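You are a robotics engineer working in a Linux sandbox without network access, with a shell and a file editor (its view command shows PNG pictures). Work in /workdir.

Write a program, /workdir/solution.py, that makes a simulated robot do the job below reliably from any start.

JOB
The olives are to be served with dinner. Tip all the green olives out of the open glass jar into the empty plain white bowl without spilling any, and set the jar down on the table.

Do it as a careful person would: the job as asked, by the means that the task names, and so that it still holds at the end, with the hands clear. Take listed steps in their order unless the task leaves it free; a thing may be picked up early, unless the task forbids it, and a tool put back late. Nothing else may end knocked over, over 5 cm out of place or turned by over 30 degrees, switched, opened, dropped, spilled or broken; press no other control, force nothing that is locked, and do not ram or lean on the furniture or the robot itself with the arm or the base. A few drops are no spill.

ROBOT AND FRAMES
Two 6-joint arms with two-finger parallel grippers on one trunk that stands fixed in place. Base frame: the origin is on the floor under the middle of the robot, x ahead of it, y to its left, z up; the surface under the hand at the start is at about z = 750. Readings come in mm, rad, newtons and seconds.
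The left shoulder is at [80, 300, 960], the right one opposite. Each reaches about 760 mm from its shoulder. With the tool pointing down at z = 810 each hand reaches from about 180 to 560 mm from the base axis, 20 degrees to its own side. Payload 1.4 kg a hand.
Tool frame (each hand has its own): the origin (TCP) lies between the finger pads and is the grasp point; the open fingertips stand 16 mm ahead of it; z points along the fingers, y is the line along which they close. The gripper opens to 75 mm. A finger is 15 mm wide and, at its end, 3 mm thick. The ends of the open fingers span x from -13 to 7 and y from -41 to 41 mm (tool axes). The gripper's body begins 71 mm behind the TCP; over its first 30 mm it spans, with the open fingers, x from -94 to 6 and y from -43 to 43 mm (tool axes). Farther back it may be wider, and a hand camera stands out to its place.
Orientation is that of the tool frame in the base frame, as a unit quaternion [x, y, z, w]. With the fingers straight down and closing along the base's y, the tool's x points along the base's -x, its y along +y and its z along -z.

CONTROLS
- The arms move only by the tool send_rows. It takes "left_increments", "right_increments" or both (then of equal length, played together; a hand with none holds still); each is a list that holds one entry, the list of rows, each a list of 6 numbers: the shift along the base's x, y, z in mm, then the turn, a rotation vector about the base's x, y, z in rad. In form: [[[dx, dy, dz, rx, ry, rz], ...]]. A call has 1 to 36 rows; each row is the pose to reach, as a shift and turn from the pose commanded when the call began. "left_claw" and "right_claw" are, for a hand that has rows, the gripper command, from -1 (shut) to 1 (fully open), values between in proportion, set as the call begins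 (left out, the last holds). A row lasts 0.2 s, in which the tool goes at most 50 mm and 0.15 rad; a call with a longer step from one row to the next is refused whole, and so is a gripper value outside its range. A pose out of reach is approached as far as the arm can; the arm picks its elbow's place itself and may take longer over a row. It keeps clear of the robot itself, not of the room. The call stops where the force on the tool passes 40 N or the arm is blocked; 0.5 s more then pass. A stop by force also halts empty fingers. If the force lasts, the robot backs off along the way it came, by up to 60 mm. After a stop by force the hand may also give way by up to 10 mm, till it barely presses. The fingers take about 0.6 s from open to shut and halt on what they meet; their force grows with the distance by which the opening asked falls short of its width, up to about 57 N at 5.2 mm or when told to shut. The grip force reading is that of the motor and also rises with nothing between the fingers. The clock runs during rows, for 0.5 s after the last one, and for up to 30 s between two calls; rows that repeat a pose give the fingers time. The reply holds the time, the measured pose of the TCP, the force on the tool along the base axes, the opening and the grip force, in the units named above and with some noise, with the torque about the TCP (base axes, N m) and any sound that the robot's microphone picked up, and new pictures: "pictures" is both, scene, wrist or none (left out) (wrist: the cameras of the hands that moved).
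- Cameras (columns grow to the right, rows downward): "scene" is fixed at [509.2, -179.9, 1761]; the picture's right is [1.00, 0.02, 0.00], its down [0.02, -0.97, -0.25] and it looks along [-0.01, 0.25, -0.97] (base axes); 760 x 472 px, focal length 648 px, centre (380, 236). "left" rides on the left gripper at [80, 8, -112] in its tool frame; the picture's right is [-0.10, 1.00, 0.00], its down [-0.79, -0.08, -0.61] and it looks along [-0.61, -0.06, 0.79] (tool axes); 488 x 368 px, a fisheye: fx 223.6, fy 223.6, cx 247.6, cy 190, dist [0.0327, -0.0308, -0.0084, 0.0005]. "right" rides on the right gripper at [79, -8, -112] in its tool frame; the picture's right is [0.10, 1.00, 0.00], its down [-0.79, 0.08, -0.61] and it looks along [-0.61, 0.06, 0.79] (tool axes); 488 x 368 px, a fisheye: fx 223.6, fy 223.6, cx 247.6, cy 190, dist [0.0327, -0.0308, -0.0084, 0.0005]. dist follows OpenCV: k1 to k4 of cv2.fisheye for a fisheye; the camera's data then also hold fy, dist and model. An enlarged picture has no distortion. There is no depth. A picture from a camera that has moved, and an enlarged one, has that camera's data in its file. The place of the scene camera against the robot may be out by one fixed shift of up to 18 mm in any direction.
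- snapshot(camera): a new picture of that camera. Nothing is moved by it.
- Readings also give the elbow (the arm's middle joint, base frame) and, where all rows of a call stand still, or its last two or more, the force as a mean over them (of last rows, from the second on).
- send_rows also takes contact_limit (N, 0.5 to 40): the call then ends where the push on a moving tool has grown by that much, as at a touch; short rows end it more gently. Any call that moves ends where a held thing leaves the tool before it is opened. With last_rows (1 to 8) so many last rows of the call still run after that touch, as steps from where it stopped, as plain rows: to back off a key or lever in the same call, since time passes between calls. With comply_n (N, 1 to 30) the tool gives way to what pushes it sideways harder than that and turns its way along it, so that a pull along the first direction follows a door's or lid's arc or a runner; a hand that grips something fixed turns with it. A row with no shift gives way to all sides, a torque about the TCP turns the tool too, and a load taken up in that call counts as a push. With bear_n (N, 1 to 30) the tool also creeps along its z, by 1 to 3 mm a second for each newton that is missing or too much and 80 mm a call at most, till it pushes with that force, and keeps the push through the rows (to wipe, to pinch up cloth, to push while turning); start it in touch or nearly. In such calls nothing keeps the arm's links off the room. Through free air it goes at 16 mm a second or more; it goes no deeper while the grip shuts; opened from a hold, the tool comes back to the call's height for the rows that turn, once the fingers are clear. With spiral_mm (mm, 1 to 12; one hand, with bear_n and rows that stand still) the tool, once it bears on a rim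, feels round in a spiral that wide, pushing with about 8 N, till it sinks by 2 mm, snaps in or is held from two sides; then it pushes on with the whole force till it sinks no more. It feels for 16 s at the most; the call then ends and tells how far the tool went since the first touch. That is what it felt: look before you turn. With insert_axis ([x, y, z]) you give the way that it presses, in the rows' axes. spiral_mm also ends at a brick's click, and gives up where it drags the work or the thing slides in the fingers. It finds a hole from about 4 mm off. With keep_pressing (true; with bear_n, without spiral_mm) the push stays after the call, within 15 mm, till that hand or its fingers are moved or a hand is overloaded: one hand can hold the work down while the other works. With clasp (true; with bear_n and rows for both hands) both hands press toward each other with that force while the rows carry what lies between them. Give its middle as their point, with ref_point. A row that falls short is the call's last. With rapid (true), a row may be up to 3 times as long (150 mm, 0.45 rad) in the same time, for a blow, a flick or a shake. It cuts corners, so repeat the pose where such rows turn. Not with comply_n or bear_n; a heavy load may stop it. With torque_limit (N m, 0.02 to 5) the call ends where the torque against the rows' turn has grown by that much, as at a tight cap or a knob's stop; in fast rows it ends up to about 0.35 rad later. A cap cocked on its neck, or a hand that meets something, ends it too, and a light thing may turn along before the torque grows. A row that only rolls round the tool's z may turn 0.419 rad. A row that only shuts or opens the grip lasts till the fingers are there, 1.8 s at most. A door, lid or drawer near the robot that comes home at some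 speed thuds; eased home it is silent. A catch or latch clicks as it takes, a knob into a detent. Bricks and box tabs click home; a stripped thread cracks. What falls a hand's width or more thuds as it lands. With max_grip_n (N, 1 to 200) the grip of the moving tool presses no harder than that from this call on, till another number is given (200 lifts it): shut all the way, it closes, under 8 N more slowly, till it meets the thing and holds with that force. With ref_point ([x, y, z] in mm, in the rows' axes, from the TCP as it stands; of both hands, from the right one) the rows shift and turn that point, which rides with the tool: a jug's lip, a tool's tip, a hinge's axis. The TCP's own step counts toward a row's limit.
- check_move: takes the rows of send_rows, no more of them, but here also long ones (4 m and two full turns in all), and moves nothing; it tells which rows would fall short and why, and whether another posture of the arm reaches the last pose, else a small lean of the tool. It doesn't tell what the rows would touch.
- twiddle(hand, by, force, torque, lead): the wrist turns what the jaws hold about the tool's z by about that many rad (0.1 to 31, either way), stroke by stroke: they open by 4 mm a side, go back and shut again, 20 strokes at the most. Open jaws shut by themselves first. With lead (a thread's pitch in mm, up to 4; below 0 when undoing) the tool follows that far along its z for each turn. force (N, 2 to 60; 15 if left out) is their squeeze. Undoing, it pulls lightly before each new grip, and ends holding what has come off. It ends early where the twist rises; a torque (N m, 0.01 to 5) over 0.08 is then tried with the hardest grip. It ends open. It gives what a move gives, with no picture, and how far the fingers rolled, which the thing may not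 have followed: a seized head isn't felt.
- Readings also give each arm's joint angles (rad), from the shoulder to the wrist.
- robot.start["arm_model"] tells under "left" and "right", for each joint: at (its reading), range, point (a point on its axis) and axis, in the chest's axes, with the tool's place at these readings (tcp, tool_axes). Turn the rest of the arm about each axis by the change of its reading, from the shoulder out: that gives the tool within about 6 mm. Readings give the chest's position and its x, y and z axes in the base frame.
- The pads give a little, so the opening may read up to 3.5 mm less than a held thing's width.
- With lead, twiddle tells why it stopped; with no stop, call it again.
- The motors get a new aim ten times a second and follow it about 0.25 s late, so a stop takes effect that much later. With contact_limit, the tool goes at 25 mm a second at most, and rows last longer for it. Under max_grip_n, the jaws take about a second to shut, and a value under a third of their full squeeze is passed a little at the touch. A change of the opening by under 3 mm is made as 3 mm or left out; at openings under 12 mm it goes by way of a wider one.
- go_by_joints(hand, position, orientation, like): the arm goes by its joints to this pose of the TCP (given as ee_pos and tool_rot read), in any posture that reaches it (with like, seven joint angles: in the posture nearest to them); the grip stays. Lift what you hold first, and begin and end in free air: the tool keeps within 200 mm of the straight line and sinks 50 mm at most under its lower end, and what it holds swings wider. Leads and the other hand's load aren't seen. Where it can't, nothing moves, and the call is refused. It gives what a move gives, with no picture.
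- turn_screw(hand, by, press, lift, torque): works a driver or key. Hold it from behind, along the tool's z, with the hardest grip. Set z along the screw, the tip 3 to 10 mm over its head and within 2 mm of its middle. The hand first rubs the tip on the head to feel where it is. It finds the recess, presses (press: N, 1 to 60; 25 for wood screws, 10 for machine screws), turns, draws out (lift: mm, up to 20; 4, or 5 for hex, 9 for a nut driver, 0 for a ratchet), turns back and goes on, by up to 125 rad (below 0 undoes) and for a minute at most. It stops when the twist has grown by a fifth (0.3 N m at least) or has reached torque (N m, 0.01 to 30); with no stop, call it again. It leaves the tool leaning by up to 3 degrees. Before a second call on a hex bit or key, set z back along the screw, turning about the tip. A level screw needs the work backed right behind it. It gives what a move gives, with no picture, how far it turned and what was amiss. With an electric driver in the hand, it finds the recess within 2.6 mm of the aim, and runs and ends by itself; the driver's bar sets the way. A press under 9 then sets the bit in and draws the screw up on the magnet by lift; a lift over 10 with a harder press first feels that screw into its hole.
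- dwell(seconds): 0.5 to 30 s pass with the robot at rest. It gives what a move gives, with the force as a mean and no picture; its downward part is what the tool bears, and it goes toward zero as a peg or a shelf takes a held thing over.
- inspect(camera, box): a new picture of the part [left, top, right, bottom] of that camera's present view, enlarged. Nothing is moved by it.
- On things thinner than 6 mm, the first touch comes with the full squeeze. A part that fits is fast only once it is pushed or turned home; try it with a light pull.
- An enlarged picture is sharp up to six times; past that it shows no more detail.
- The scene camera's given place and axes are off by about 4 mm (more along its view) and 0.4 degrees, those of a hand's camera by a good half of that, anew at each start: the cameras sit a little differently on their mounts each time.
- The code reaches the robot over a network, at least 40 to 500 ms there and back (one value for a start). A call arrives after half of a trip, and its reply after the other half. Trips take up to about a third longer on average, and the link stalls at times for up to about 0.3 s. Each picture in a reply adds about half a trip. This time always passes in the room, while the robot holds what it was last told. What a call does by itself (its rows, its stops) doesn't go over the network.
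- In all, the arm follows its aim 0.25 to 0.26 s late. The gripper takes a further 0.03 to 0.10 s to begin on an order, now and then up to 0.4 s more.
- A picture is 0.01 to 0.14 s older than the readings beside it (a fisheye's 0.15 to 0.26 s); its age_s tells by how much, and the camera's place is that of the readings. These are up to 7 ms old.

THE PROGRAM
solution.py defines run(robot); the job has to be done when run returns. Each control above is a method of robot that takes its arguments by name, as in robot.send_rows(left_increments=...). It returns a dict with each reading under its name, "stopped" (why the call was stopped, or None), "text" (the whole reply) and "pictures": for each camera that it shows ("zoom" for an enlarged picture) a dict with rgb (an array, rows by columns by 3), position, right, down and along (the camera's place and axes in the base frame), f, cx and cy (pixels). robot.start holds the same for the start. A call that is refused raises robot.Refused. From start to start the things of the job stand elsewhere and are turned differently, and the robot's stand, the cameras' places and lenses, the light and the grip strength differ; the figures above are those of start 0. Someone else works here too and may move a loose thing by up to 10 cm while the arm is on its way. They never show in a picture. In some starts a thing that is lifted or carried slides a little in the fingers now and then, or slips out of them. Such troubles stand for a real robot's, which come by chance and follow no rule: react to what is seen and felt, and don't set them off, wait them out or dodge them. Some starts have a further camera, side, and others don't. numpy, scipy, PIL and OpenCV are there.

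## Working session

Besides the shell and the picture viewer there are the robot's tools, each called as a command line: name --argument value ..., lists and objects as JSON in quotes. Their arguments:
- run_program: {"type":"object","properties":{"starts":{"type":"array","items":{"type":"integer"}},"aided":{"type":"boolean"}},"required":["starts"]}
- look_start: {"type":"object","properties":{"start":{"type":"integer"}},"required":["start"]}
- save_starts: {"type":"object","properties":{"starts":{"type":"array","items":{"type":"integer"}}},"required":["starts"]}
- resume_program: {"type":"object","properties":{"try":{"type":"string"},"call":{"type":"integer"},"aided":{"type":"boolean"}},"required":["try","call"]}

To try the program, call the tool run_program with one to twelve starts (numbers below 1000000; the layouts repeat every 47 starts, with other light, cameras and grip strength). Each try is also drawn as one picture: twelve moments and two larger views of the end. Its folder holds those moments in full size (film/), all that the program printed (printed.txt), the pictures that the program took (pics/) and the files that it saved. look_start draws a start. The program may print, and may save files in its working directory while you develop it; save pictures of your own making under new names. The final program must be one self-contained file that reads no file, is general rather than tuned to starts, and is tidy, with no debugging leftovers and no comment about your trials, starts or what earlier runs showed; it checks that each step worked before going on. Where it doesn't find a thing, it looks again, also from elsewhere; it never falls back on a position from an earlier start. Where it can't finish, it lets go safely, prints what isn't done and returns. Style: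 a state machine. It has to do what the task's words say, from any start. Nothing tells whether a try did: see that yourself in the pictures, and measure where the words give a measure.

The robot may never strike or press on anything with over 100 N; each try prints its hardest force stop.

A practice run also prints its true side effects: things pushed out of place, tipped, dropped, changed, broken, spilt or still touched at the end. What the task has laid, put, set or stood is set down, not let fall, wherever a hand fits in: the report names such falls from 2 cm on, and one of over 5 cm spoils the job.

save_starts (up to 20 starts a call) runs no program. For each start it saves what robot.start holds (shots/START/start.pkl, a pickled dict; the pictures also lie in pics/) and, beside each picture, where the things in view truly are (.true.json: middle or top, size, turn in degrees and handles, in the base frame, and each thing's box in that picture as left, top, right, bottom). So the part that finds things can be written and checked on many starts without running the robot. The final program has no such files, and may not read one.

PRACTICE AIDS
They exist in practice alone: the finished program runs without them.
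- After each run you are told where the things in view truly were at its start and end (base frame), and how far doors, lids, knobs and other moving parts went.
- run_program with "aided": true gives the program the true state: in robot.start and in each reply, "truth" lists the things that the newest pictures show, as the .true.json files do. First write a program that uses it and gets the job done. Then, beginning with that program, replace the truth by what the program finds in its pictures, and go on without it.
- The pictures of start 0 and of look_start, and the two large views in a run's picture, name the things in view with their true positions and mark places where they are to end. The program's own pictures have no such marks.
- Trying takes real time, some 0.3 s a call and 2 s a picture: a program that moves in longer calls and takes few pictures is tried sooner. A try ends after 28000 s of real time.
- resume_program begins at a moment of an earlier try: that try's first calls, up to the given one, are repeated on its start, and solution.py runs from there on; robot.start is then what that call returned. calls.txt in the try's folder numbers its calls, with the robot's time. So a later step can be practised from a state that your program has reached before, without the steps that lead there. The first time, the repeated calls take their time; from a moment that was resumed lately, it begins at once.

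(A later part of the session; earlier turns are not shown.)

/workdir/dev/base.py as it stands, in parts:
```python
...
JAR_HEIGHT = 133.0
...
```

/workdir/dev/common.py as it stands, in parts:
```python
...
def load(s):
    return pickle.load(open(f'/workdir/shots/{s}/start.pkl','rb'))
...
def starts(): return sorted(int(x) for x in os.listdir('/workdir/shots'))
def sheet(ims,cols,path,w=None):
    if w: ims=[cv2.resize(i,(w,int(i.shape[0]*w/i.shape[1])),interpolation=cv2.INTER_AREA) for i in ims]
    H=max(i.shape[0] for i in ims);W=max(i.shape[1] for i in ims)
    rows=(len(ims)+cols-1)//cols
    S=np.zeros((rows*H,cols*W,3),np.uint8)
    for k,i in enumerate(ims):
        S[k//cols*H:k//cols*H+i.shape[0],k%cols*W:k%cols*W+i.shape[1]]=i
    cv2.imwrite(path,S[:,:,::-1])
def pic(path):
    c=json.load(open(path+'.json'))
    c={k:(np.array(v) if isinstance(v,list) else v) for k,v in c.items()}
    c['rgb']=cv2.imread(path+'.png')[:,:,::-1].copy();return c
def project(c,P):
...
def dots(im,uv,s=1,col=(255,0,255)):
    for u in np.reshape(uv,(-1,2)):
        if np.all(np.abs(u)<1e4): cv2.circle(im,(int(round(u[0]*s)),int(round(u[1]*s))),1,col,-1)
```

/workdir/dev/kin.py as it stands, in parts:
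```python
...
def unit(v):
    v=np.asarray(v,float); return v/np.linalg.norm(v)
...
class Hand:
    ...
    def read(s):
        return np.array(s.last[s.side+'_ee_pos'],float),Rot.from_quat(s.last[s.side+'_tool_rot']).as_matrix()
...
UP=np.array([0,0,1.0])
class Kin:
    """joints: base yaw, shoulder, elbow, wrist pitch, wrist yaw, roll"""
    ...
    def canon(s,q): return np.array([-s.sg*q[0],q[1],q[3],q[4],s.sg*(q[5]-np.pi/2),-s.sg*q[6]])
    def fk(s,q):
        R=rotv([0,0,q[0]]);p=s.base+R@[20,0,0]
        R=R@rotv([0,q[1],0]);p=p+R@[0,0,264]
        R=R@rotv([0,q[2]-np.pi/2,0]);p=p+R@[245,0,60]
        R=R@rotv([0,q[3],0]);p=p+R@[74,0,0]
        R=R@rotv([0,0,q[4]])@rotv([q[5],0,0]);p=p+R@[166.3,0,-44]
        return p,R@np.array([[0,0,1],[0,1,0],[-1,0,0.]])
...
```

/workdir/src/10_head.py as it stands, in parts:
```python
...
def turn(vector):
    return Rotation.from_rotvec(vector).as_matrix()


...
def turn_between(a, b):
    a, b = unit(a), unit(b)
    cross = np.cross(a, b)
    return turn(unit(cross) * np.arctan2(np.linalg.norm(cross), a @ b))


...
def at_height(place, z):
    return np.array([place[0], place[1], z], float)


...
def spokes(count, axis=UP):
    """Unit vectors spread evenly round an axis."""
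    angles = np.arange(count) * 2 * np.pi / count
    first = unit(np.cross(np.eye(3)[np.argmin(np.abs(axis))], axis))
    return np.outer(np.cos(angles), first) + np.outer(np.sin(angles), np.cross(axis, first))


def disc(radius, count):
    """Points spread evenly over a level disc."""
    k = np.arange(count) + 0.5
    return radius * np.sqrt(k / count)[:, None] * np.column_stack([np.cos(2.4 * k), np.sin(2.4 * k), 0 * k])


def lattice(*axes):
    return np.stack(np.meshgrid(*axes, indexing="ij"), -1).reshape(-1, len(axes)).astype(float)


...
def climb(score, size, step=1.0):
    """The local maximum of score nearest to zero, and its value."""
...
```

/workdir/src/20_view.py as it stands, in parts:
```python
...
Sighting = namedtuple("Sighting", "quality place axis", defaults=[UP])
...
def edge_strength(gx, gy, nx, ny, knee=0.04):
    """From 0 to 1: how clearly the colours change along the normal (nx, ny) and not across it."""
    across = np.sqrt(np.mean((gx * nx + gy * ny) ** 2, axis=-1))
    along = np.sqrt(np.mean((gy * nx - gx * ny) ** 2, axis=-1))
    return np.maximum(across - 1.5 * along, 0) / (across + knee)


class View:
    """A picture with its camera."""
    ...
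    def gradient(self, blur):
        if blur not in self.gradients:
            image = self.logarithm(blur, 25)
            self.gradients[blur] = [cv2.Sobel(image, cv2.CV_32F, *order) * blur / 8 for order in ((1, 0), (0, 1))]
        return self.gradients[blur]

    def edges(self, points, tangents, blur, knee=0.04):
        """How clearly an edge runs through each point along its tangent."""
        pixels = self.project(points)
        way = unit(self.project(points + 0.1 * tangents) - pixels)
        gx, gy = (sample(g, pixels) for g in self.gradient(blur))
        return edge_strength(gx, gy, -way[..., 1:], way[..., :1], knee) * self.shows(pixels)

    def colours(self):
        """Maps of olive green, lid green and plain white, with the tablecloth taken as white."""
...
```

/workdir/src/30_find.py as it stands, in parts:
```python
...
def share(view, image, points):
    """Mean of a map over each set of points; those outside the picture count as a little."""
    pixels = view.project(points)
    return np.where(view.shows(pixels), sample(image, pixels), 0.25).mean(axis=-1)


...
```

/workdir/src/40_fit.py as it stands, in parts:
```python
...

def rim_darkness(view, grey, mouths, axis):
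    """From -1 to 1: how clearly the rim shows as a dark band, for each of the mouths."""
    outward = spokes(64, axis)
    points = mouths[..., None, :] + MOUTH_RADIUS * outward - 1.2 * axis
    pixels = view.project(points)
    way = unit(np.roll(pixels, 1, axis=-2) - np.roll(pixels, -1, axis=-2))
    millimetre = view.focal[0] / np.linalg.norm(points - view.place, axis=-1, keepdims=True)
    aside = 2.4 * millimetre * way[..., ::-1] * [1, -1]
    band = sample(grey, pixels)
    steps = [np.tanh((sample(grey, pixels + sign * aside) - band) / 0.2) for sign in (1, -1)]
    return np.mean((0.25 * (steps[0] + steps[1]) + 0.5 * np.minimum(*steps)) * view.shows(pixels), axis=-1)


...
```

View /workdir/view/a.png

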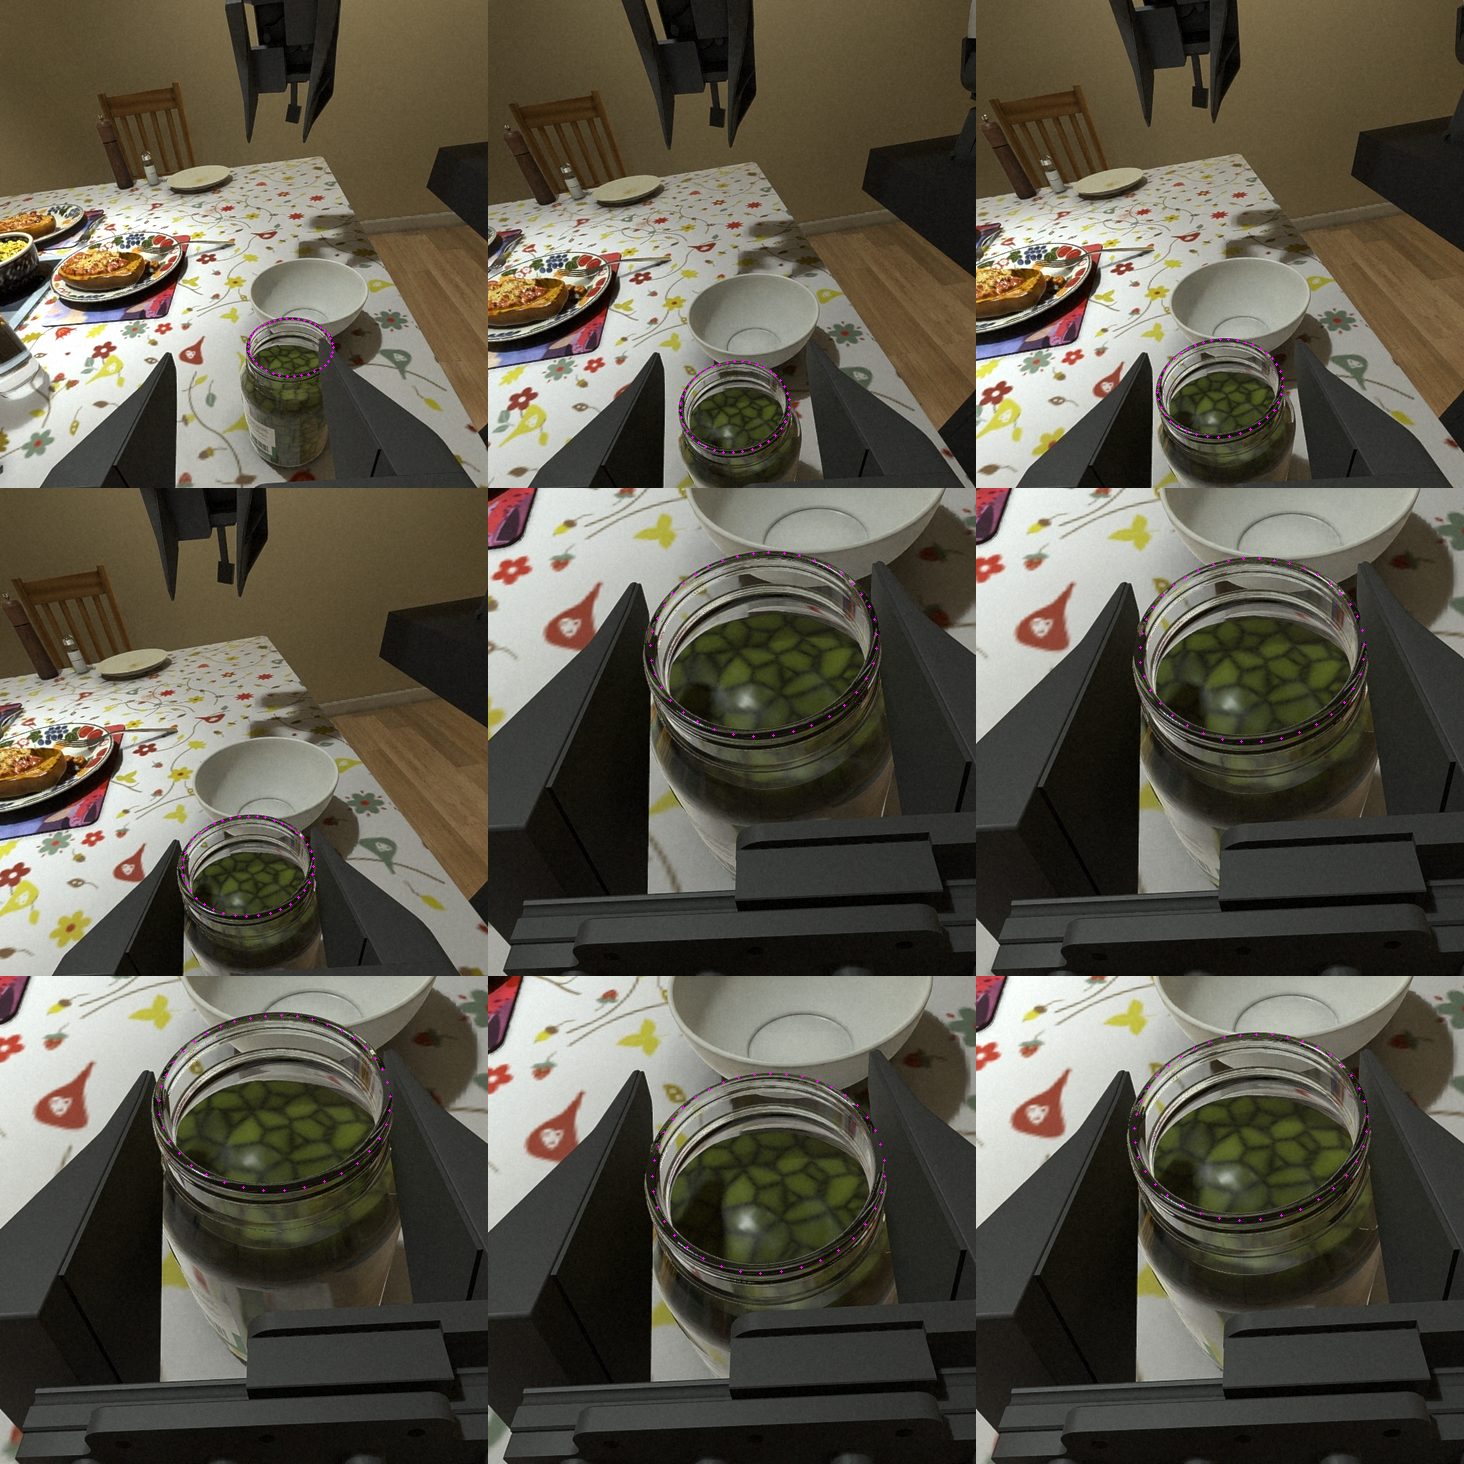

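```bash
cd /workdir && cat >> src/40_fit.py <<'E'
def jar_outline(mouth, axis, eye):
    """Points, tangents and weights of the jar's outline from the side. Edges just outside it count against it."""
    foot = mouth - JAR_HEIGHT * axis
    level = (eye - foot) @ axis
    toward = eye - foot - level * axis
    distance = np.linalg.norm(toward)
    toward = toward / distance
    side = np.cross(axis, toward)

    def curve(height, radius, angle):
        height, radius, angle = (v[:, None] for v in np.broadcast_arrays(height, radius, angle))
        return foot + height * axis + radius * (np.cos(angle) * toward + np.sin(angle) * side)

    curves = []
    for (h0, r0), (h1, r1), count, weight in JAR_FLANKS:
        height, radius = np.linspace(h0, h1, count), np.linspace(r0, r1, count)
        angle = np.arccos(np.clip((radius + (r0 - r1) / (h1 - h0) * (height - level)) / distance, -0.95, 0.95))
        curves += [(curve(height, radius, sign * angle), weight) for sign in (1, -1)]
    near = np.linspace(-1.2, 1.2, 20)
    top = near if level < JAR_HEIGHT else near + np.pi
    curves += [(curve(132.5, 31.3, top), 1.0), (curve(137.0, 32.5, top), -1.0),
               (curve(115.5, 34.0, near), 0.7), (curve(2.0, 40.5, near), 0.4)]
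    return (np.vstack([points for points, _ in curves]),
            np.vstack([unit(np.gradient(points, axis=0)) for points, _ in curves]),
            np.concatenate([np.full(len(points), weight) for points, weight in curves]))


def sweep(view, outlines, reach):
    """For each outline its best score and the shift in the picture, of up to reach pixels, that gives it."""
    gx, gy = (g[::2, ::2] for g in view.gradient(2.0))
    n = int(reach / 2)
    maps = [np.pad(edge_strength(gx, gy, -np.sin(a), np.cos(a)).astype(np.float32), 2 * n + 1)
            for a in np.arange(16) * np.pi / 16]
    found = []
    for points, tangents, weights in outlines:
        pixels = view.project(points)
        way = view.project(points + 0.1 * tangents) - pixels
        slants = np.round(np.arctan2(way[:, 1], way[:, 0]) * 16 / np.pi).astype(int) % 16
        total = np.zeros((2 * n + 1, 2 * n + 1), np.float32)
        for (u, v), slant, weight in zip(np.round(pixels / 2).astype(int), slants, weights):
            if -n <= u < gx.shape[1] + n and -n <= v < gx.shape[0] + n:
                total += weight * maps[slant][v + n + 1:v + 3 * n + 2, u + n + 1:u + 3 * n + 2]
        v, u = np.unravel_index(np.argmax(total), total.shape)
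        found.append((total[v, u], 2.0 * np.array([u - n, v - n])))
    return found


def fit_jar(view, mouth, reach, depth):
    """Finds the upright jar's mouth from the side, within reach across the line of sight and depth along it."""
    eye = view.place
    look = unit(mouth - eye)
    side = unit(np.cross(UP, look))
    frame = np.array([2.5 * look, side, np.cross(look, side)])
    guesses = [(mouth + farther * look, turn(roll * look + nod * side) @ UP) for farther, roll, nod in
               lattice(np.arange(-depth, depth + 0.1, 3.5), np.linspace(-0.07, 0.07, 5), [-0.1, -0.04, 0.02])]
    swept = sweep(view, [jar_outline(*guess, eye) for guess in guesses],
                  reach * view.focal[0] / np.linalg.norm(mouth - eye))
    found = []
    for k in np.argsort([-score for score, _ in swept])[:4]:
        place, axis = guesses[k]
        middle = place - 45 * axis
        ray = np.append((view.project(middle) + swept[k][1] - view.centre) / view.focal, 1) @ view.axes
        R = turn_between(middle - eye, ray)
        place, axis = eye + R @ (place - eye), R @ axis
        for blur in (2.5, 1.3):
            def pose(x):
                return place + x[:3] @ frame, unit(axis + 0.012 * x[3] * side + 0.03 * x[4] * np.cross(side, axis))

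            def score(x):
                points, tangents, weights = jar_outline(*pose(x), eye)
                return view.edges(points, tangents, blur) @ weights / weights[weights > 0].sum()
            x, quality = climb(score, 5, blur / 2)
            place, axis = pose(x)
        found.append(Sighting(quality, place, axis))
    return max(found, key=lambda sighting: sighting.quality)


def fit_bowl(view, near, reach):
    """Finds the middle of the bowl's rim, whose height as the hand sees it is not known beforehand."""
    across = np.arange(-reach, reach + 0.1, 5.0)
    places = at_height(near, TABLE) + lattice(across, across, np.arange(-10, 36, 5.0))
    plain = cv2.erode(view.colours()["plain"], np.ones((5, 5)))
    outward = spokes(64)

    def score(feet, blur):
        rim = view.edges(feet + BOWL_RADIUS * outward + BOWL_HEIGHT * UP, np.cross(UP, outward), blur, knee=0.01)
        return rim.mean(axis=-1) * share(view, plain, feet + disc(68, 60) + BOWL_HEIGHT * UP)
    found = []
    for start in places[np.argsort(-score(places[:, None], 2.5))[:6]]:
        x, quality = climb(lambda x: score(start + x, 1.3), 3, 2.0)
        found.append(Sighting(quality, start + x + BOWL_HEIGHT * UP))
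    return max(found, key=lambda sighting: sighting.quality)


def fit_fingers(view, position, axes):
    """By how much, in the tool's axes, the open fingers seem shifted: the error of the camera's mount."""
    curves = [np.linspace(a, b, 6) * [1, sign, 1] for a, b in FINGER_EDGES for sign in (1, -1)]
    points = np.vstack(curves) @ axes.T + position
    tangents = np.vstack([unit(np.gradient(curve, axis=0)) for curve in curves]) @ axes.T
    look = unit(points.mean(axis=0) - view.place)
    frame = np.array([2.5 * look, axes[:, 1], np.cross(look, axes[:, 1])])
    shifts = lattice(np.arange(-2, 2.1), np.arange(-6, 6.1, 0.5), np.arange(-6, 6.1, 0.5)) @ frame
    shift = shifts[np.argmax(view.edges(points + shifts[:, None], tangents, 1.5).mean(axis=1))]
    x, quality = climb(lambda x: view.edges(points + shift + x @ frame, tangents, 1.5).mean(), 3, 0.4)
    return Sighting(quality, (shift + x @ frame) @ axes)


E
python3 - <<'E'
s=open('/workdir/src/40_fit.py').read()
s=s.replace('''camera

def rim_darkness''','''camera

# From (height, radius) to (height, radius), with the number of points and their weight.
JAR_FLANKS = (((10, 41.6), (94, 41.6), 28, 1.0), ((100, 40.3), (111, 33.6), 6, 1.5),
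              ((119, 31.9), (131, 32.2), 5, 1.0), ((60, 45.5), (94, 45.5), 8, -0.7),
              ((118, 37.5), (131, 36.5), 4, -1.0))
# Edges of an open finger, in the tool's axes.
FINGER_EDGES = (((2, 37.4, 16), (-4, 37.4, 16)), ((-7, 37.5, 14), (-16, 37.5, 5)),
                ((6.5, 40.6, 12), (6.5, 43.4, -5)), ((5.7, 38.6, 16), (5.7, 40.2, 16)))


def rim_darkness''')
open('/workdir/src/40_fit.py','w').write(s)
E
cat > dev/q6.py <<'E'
import sys,time; sys.path.insert(0,'/workdir/dev')
from common import *
import kin
for f in ('10_head','20_view','30_find','40_fit'):exec(open(f'/workdir/src/{f}.py').read())
np.set_printoptions(suppress=True,precision=2,linewidth=170)
E=[];C=[]
for s in starts():
    d=load(s);C.append([*d['chest position'],*d['left_ee_pos'],*d['right_ee_pos']])
    for h in('left','right'):
        K=kin.Kin(h);p,R=K.fk(K.canon(d[h+'_joint angles']));E.append([*(p-d[h+'_ee_pos']),*1000*Rotation.from_matrix(R@Rotation.from_quat(d[h+'_tool_rot']).as_matrix().T).as_rotvec()])
print(np.mean(E,0),np.std(E,0));print(np.mean(C,0),np.std(C,0))
ims=[]
for n in ('032','035','038','041'):
    f=glob.glob(f'/workdir/runs/021_start2/pics/{n}_left.png')
    if not f:continue
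    v=View(pic(f[0][:-4]));t=time.time();r=fit_bowl(v,[460,-60],45);print(n,r,time.time()-t,fit_bowl(v,[540,-60],45))
    im=v.rgb.astype(np.uint8).copy();dots(im,v.project(r.place+BOWL_RADIUS*spokes(60)));C=v.colours();ims+=[im,(np.dstack([C['olive'],C['green'],C['plain']])*255).astype(np.uint8)]
sheet(ims,4,'/workdir/view/a.png',400)
E
python3 dev/q6.py
```

```text
[ 0.04 -0.05  0.22 -0.16 -0.11 -0.01] [0.25 0.25 0.24 0.96 1.22 0.91]
[   0.01    0.01  959.99  397.63  300.27  885.91  397.08 -301.04  884.67] [0.11 0.1  0.09 1.29 1.53 1.85 1.83 1.46 0.93]
032 Sighting(quality=np.float64(0.3289903967237768), place=array([444.97, -83.8 , 806.63]), axis=array([0., 0., 1.])) 0.2791566848754883 Sighting(quality=np.float64(0.19946237626968047), place=array([495.97, -77.05, 855.16]), axis=array([0., 0., 1.]))
035 Sighting(quality=np.float64(0.36267026594592966), place=array([447.35, -74.74, 820.25]), axis=array([0., 0., 1.])) 0.26639628410339355 Sighting(quality=np.float64(0.06996843835859913), place=array([494.58, -44.85, 810.22]), axis=array([0., 0., 1.]))
038 Sighting(quality=np.float64(0.29739760411647276), place=array([445.55, -86.01, 816.91]), axis=array([0., 0., 1.])) 0.264223575592041 Sighting(quality=np.float64(0.05126729776726922), place=array([492.04, -92.45, 821.35]), axis=array([0., 0., 1.]))
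041 Sighting(quality=np.float64(0.2154099844706502), place=array([446.81, -76.85, 823.03]), axis=array([0., 0., 1.])) 0.25874757766723633 Sighting(quality=np.float64(0.07206740966084543), place=array([582.65, -42.51, 807.66]), axis=array([0., 0., 1.]))
```

View /workdir/view/a.png

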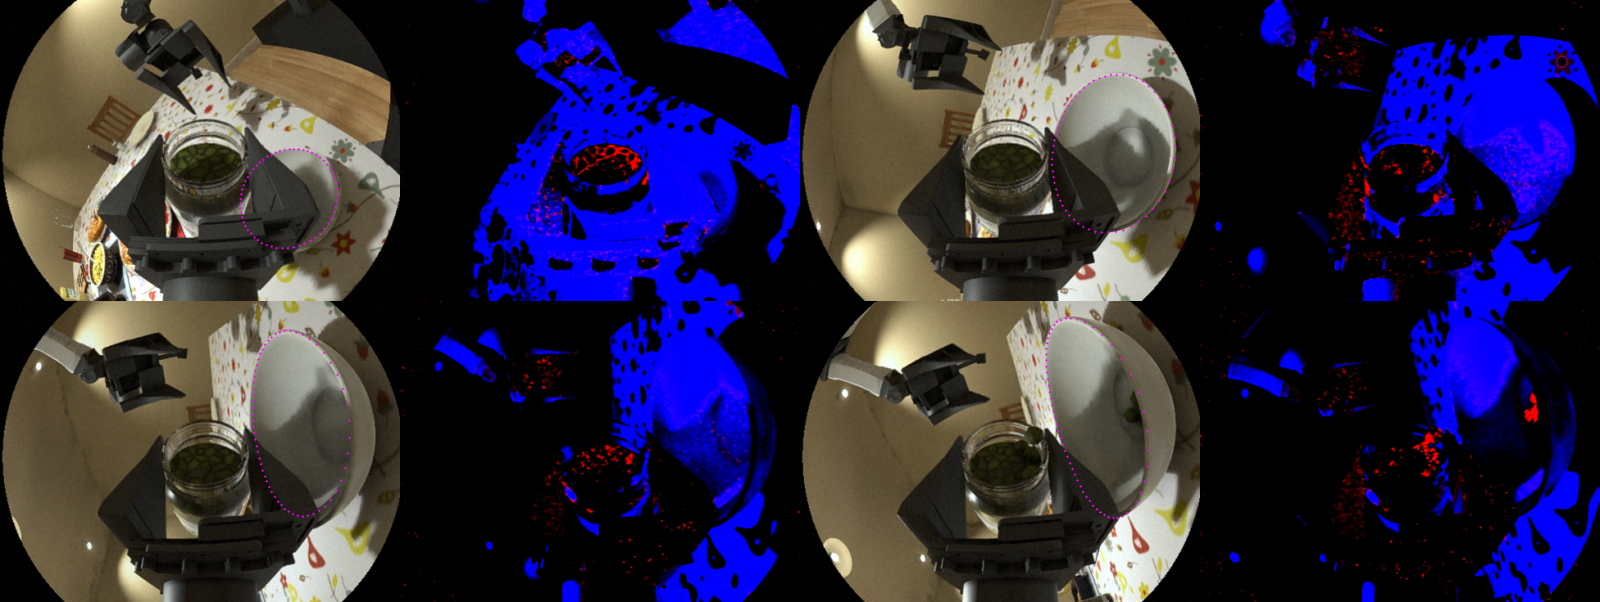

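```bash
cd /workdir && ls && ls src dev && cat src/10_head.py src/20_view.py src/30_find.py
```

```text
data.txt
dev
log.txt
pics
runs
shots
solution.py
src
start0
view
dev:
a.py
b.py
base.py
c.py
common.py
d.py
e.py
f.py
g.py
kin.py
lay.py
p1.py
p2.py
q1.py
q2.py
q3.py
q4.py
q5.py
q6.py
servo.py
sh.py
vis.py

src:
10_head.py
20_view.py
30_find.py
40_fit.py
"""Tips the olives from their jar into the white bowl and sets the jar down.

The jar is wider than the gripper, so it is held by its neck. It only runs empty when nearly upside down, which the
wrist allows if it takes the jar sideways with the camera on top. That grip has a short reach, so a jar that stands
far off is first fetched nearer with the camera below. Lengths are in mm, angles in rad, forces in N.
"""
from collections import Counter, namedtuple

import cv2
import numpy as np
from scipy.optimize import minimize
from scipy.spatial.transform import Rotation

UP = np.array([0.0, 0.0, 1.0])
DEGREE = np.pi / 180
TABLE = 750.0
JAR_HEIGHT, JAR_RADIUS, MOUTH_RADIUS = 133.0, 42.0, 30.3
BOWL_HEIGHT, BOWL_RADIUS = 68.0, 74.5
LID_HEIGHT, LID_RADIUS = 14.0, 36.0


# ---------------------------------------------------------------- geometry

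def unit(v):
    v = np.asarray(v, float)
    return v / (np.linalg.norm(v, axis=-1, keepdims=True) + 1e-12)


def turn(vector):
    return Rotation.from_rotvec(vector).as_matrix()


def turn_about(axis, angle):
    """Rotation about x, y or z (axis 0, 1 or 2)."""
    i, j = (axis + 1) % 3, (axis + 2) % 3
    R = np.eye(3)
    R[i, i] = R[j, j] = np.cos(angle)
    R[j, i] = np.sin(angle)
    R[i, j] = -R[j, i]
    return R


def turn_between(a, b):
    a, b = unit(a), unit(b)
    cross = np.cross(a, b)
    return turn(unit(cross) * np.arctan2(np.linalg.norm(cross), a @ b))


def angle_between(a, b):
    return np.arccos(np.clip(unit(a) @ unit(b), -1, 1))


def at_height(place, z):
    return np.array([place[0], place[1], z], float)


def apart(a, b):
    """Distance as seen from above."""
    return np.linalg.norm(np.asarray(a)[..., :2] - np.asarray(b)[..., :2], axis=-1)


def spokes(count, axis=UP):
    """Unit vectors spread evenly round an axis."""
    angles = np.arange(count) * 2 * np.pi / count
    first = unit(np.cross(np.eye(3)[np.argmin(np.abs(axis))], axis))
    return np.outer(np.cos(angles), first) + np.outer(np.sin(angles), np.cross(axis, first))


def disc(radius, count):
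    """Points spread evenly over a level disc."""
    k = np.arange(count) + 0.5
    return radius * np.sqrt(k / count)[:, None] * np.column_stack([np.cos(2.4 * k), np.sin(2.4 * k), 0 * k])


def lattice(*axes):
    return np.stack(np.meshgrid(*axes, indexing="ij"), -1).reshape(-1, len(axes)).astype(float)


def ramp(value, zero, one):
    return np.clip((value - zero) / (one - zero), 0, 1)


def climb(score, size, step=1.0):
    """The local maximum of score nearest to zero, and its value."""
    simplex = np.vstack([np.zeros(size), step * np.eye(size)])
    best = minimize(lambda x: -score(x), simplex[0], method="Nelder-Mead",
                    options={"initial_simplex": simplex, "xatol": 0.05, "fatol": 1e-4, "maxfev": 80 * size})
    return best.x, -best.fun


# ---------------------------------------------------------------- pictures

Sighting = namedtuple("Sighting", "quality place axis", defaults=[UP])


def sample(image, pixels):
    flat = np.clip(pixels.reshape(-1, 2), -1e4, 1e4).astype(np.float32)
    count = len(flat)
    width = min(count, 4096)
    grid = np.pad(flat, ((0, -count % width), (0, 0))).reshape(-1, width, 2)
    values = cv2.remap(image, grid, None, cv2.INTER_LINEAR)
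    return values.reshape((-1,) + image.shape[2:])[:count].reshape(pixels.shape[:-1] + image.shape[2:])


def edge_strength(gx, gy, nx, ny, knee=0.04):
    """From 0 to 1: how clearly the colours change along the normal (nx, ny) and not across it."""
    across = np.sqrt(np.mean((gx * nx + gy * ny) ** 2, axis=-1))
    along = np.sqrt(np.mean((gy * nx - gx * ny) ** 2, axis=-1))
    return np.maximum(across - 1.5 * along, 0) / (across + knee)


class View:
    """A picture with its camera."""

    def __init__(self, picture):
        self.rgb = np.asarray(picture["rgb"]).astype(np.float32)
        self.place = np.array(picture["position"], float)
        self.axes = np.array([picture["right"], picture["down"], picture["along"]], float)
        self.focal = np.array([picture["f"], picture.get("fy", picture["f"])], float)
        self.centre = np.array([picture["cx"], picture["cy"]], float) - 0.5
        self.model, self.dist = picture.get("model"), picture.get("dist")
        self.gradients = {}

    def project(self, points):
        local = (np.asarray(points, float) - self.place) @ self.axes.T
        across, depth, k = local[..., :2], local[..., 2:], self.dist
        off = np.linalg.norm(across, axis=-1, keepdims=True) + 1e-9
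        if self.model == "fisheye":
            angle = np.arctan2(off, depth)
            a2 = np.minimum(angle, 1.35) ** 2
            scale = angle * (1 + a2 * (k[0] + a2 * (k[1] + a2 * (k[2] + a2 * k[3])))) / off
        else:
            scale = 1 / np.maximum(depth, 1.0)
            if self.model == "radial":
                r2 = np.minimum((off * scale) ** 2, 1.5)
                scale = scale * (1 + r2 * (k[0] + r2 * k[1]))
        return self.centre + self.focal * across * scale

    def shows(self, pixels):
        inside = np.all((pixels >= 2) & (pixels <= np.array(self.rgb.shape[1::-1]) - 3), axis=-1)
        if self.model == "fisheye":
            inside &= np.linalg.norm(pixels - self.centre, axis=-1) < 1.05 * self.focal[0]
        return inside

    def logarithm(self, blur, floor):
        return np.log(cv2.GaussianBlur(self.rgb, (0, 0), blur) + floor)

    def gradient(self, blur):
        if blur not in self.gradients:
            image = self.logarithm(blur, 25)
            self.gradients[blur] = [cv2.Sobel(image, cv2.CV_32F, *order) * blur / 8 for order in ((1, 0), (0, 1))]
        return self.gradients[blur]

    def edges(self, points, tangents, blur, knee=0.04):
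        """How clearly an edge runs through each point along its tangent."""
        pixels = self.project(points)
        way = unit(self.project(points + 0.1 * tangents) - pixels)
        gx, gy = (sample(g, pixels) for g in self.gradient(blur))
        return edge_strength(gx, gy, -way[..., 1:], way[..., :1], knee) * self.shows(pixels)

    def colours(self):
        """Maps of olive green, lid green and plain white, with the tablecloth taken as white."""
        image = self.logarithm(1.0, 8)
        pixels = self.project(lattice(np.arange(420, 780, 8), np.arange(-300, 300, 8), [TABLE]))
        cloth = sample(image, pixels)[self.shows(pixels)]
        if len(cloth) < 100:
            cloth = image.reshape(-1, 3)
        cloth = cloth[cloth[:, 1] >= np.percentile(cloth[:, 1], 85) - 0.7]
        image = image - np.median(cloth - cloth[:, 1:2], axis=0) - np.median(cloth[:, 1])
        light = image[..., 1]
        over_red, over_blue = light - image[..., 0], light - image[..., 2]
        return {"olive": ramp(over_red, -0.02, 0.02) * ramp(over_red, 0.2, 0.12)
                * ramp(over_blue - over_red, -0.02, 0.1) * ramp(light, -0.05, -0.35),
                "green": ramp(over_red, 0.3, 0.5) * ramp(over_blue, 0.3, 0.5),
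                "plain": ramp(np.hypot(over_red - 0.02, over_blue), 0.16, 0.07) * ramp(light, -1.2, -0.8)}


# ---------------------------------------------------------------- finding things on the table

TABLE_PLACES = lattice(np.arange(320, 900, 8), np.arange(-420, 421, 8), [TABLE])


def share(view, image, points):
    """Mean of a map over each set of points; those outside the picture count as a little."""
    pixels = view.project(points)
    return np.where(view.shows(pixels), sample(image, pixels), 0.25).mean(axis=-1)


def best_place(score, places):
    """Tries the places, then more finely round the best of them."""
    best = places[np.argsort(-score(places[:, None]))[:12]]
    places = (best[:, None] + lattice(np.arange(-6, 7, 2), np.arange(-6, 7, 2), [0])).reshape(-1, 3)
    values = score(places[:, None])
    return Sighting(values.max(), places[np.argmax(values)])


def find_jar(view, colours, places=TABLE_PLACES):
    angles = np.linspace(-1.7, 1.7, 15)[:, None]

    def score(feet):
        away = unit((feet - view.place) * [1, 1, 0])
        behind = np.cos(angles) * away + np.sin(angles) * np.cross(UP, away)
        return (share(view, colours["olive"], feet + disc(36, 40) + 98 * UP)
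                - share(view, colours["olive"], feet + 48 * behind + 105 * UP))
    return best_place(score, places)


def find_lid(view, colours, places=TABLE_PLACES):
    def score(feet):
        return (share(view, colours["green"], feet + disc(LID_RADIUS, 30) + LID_HEIGHT * UP)
                - share(view, colours["green"], feet + 52 * spokes(12) + LID_HEIGHT * UP))
    return best_place(score, places)


def find_bowl(view, colours, places=TABLE_PLACES):
    plain = cv2.erode(colours["plain"], np.ones((5, 5)))
    outward = spokes(48)

    def plainness(feet):
        return share(view, plain, feet + disc(64, 60) + BOWL_HEIGHT * UP)

    def score(feet):
        rim = view.edges(feet + BOWL_RADIUS * outward + BOWL_HEIGHT * UP, np.cross(UP, outward), 1.5, knee=0.01)
        return plainness(feet) ** 2 * ramp(rim.mean(axis=-1), 0.0, 0.75)
    return best_place(score, places[np.argsort(-plainness(places[:, None]))[:800]])
```

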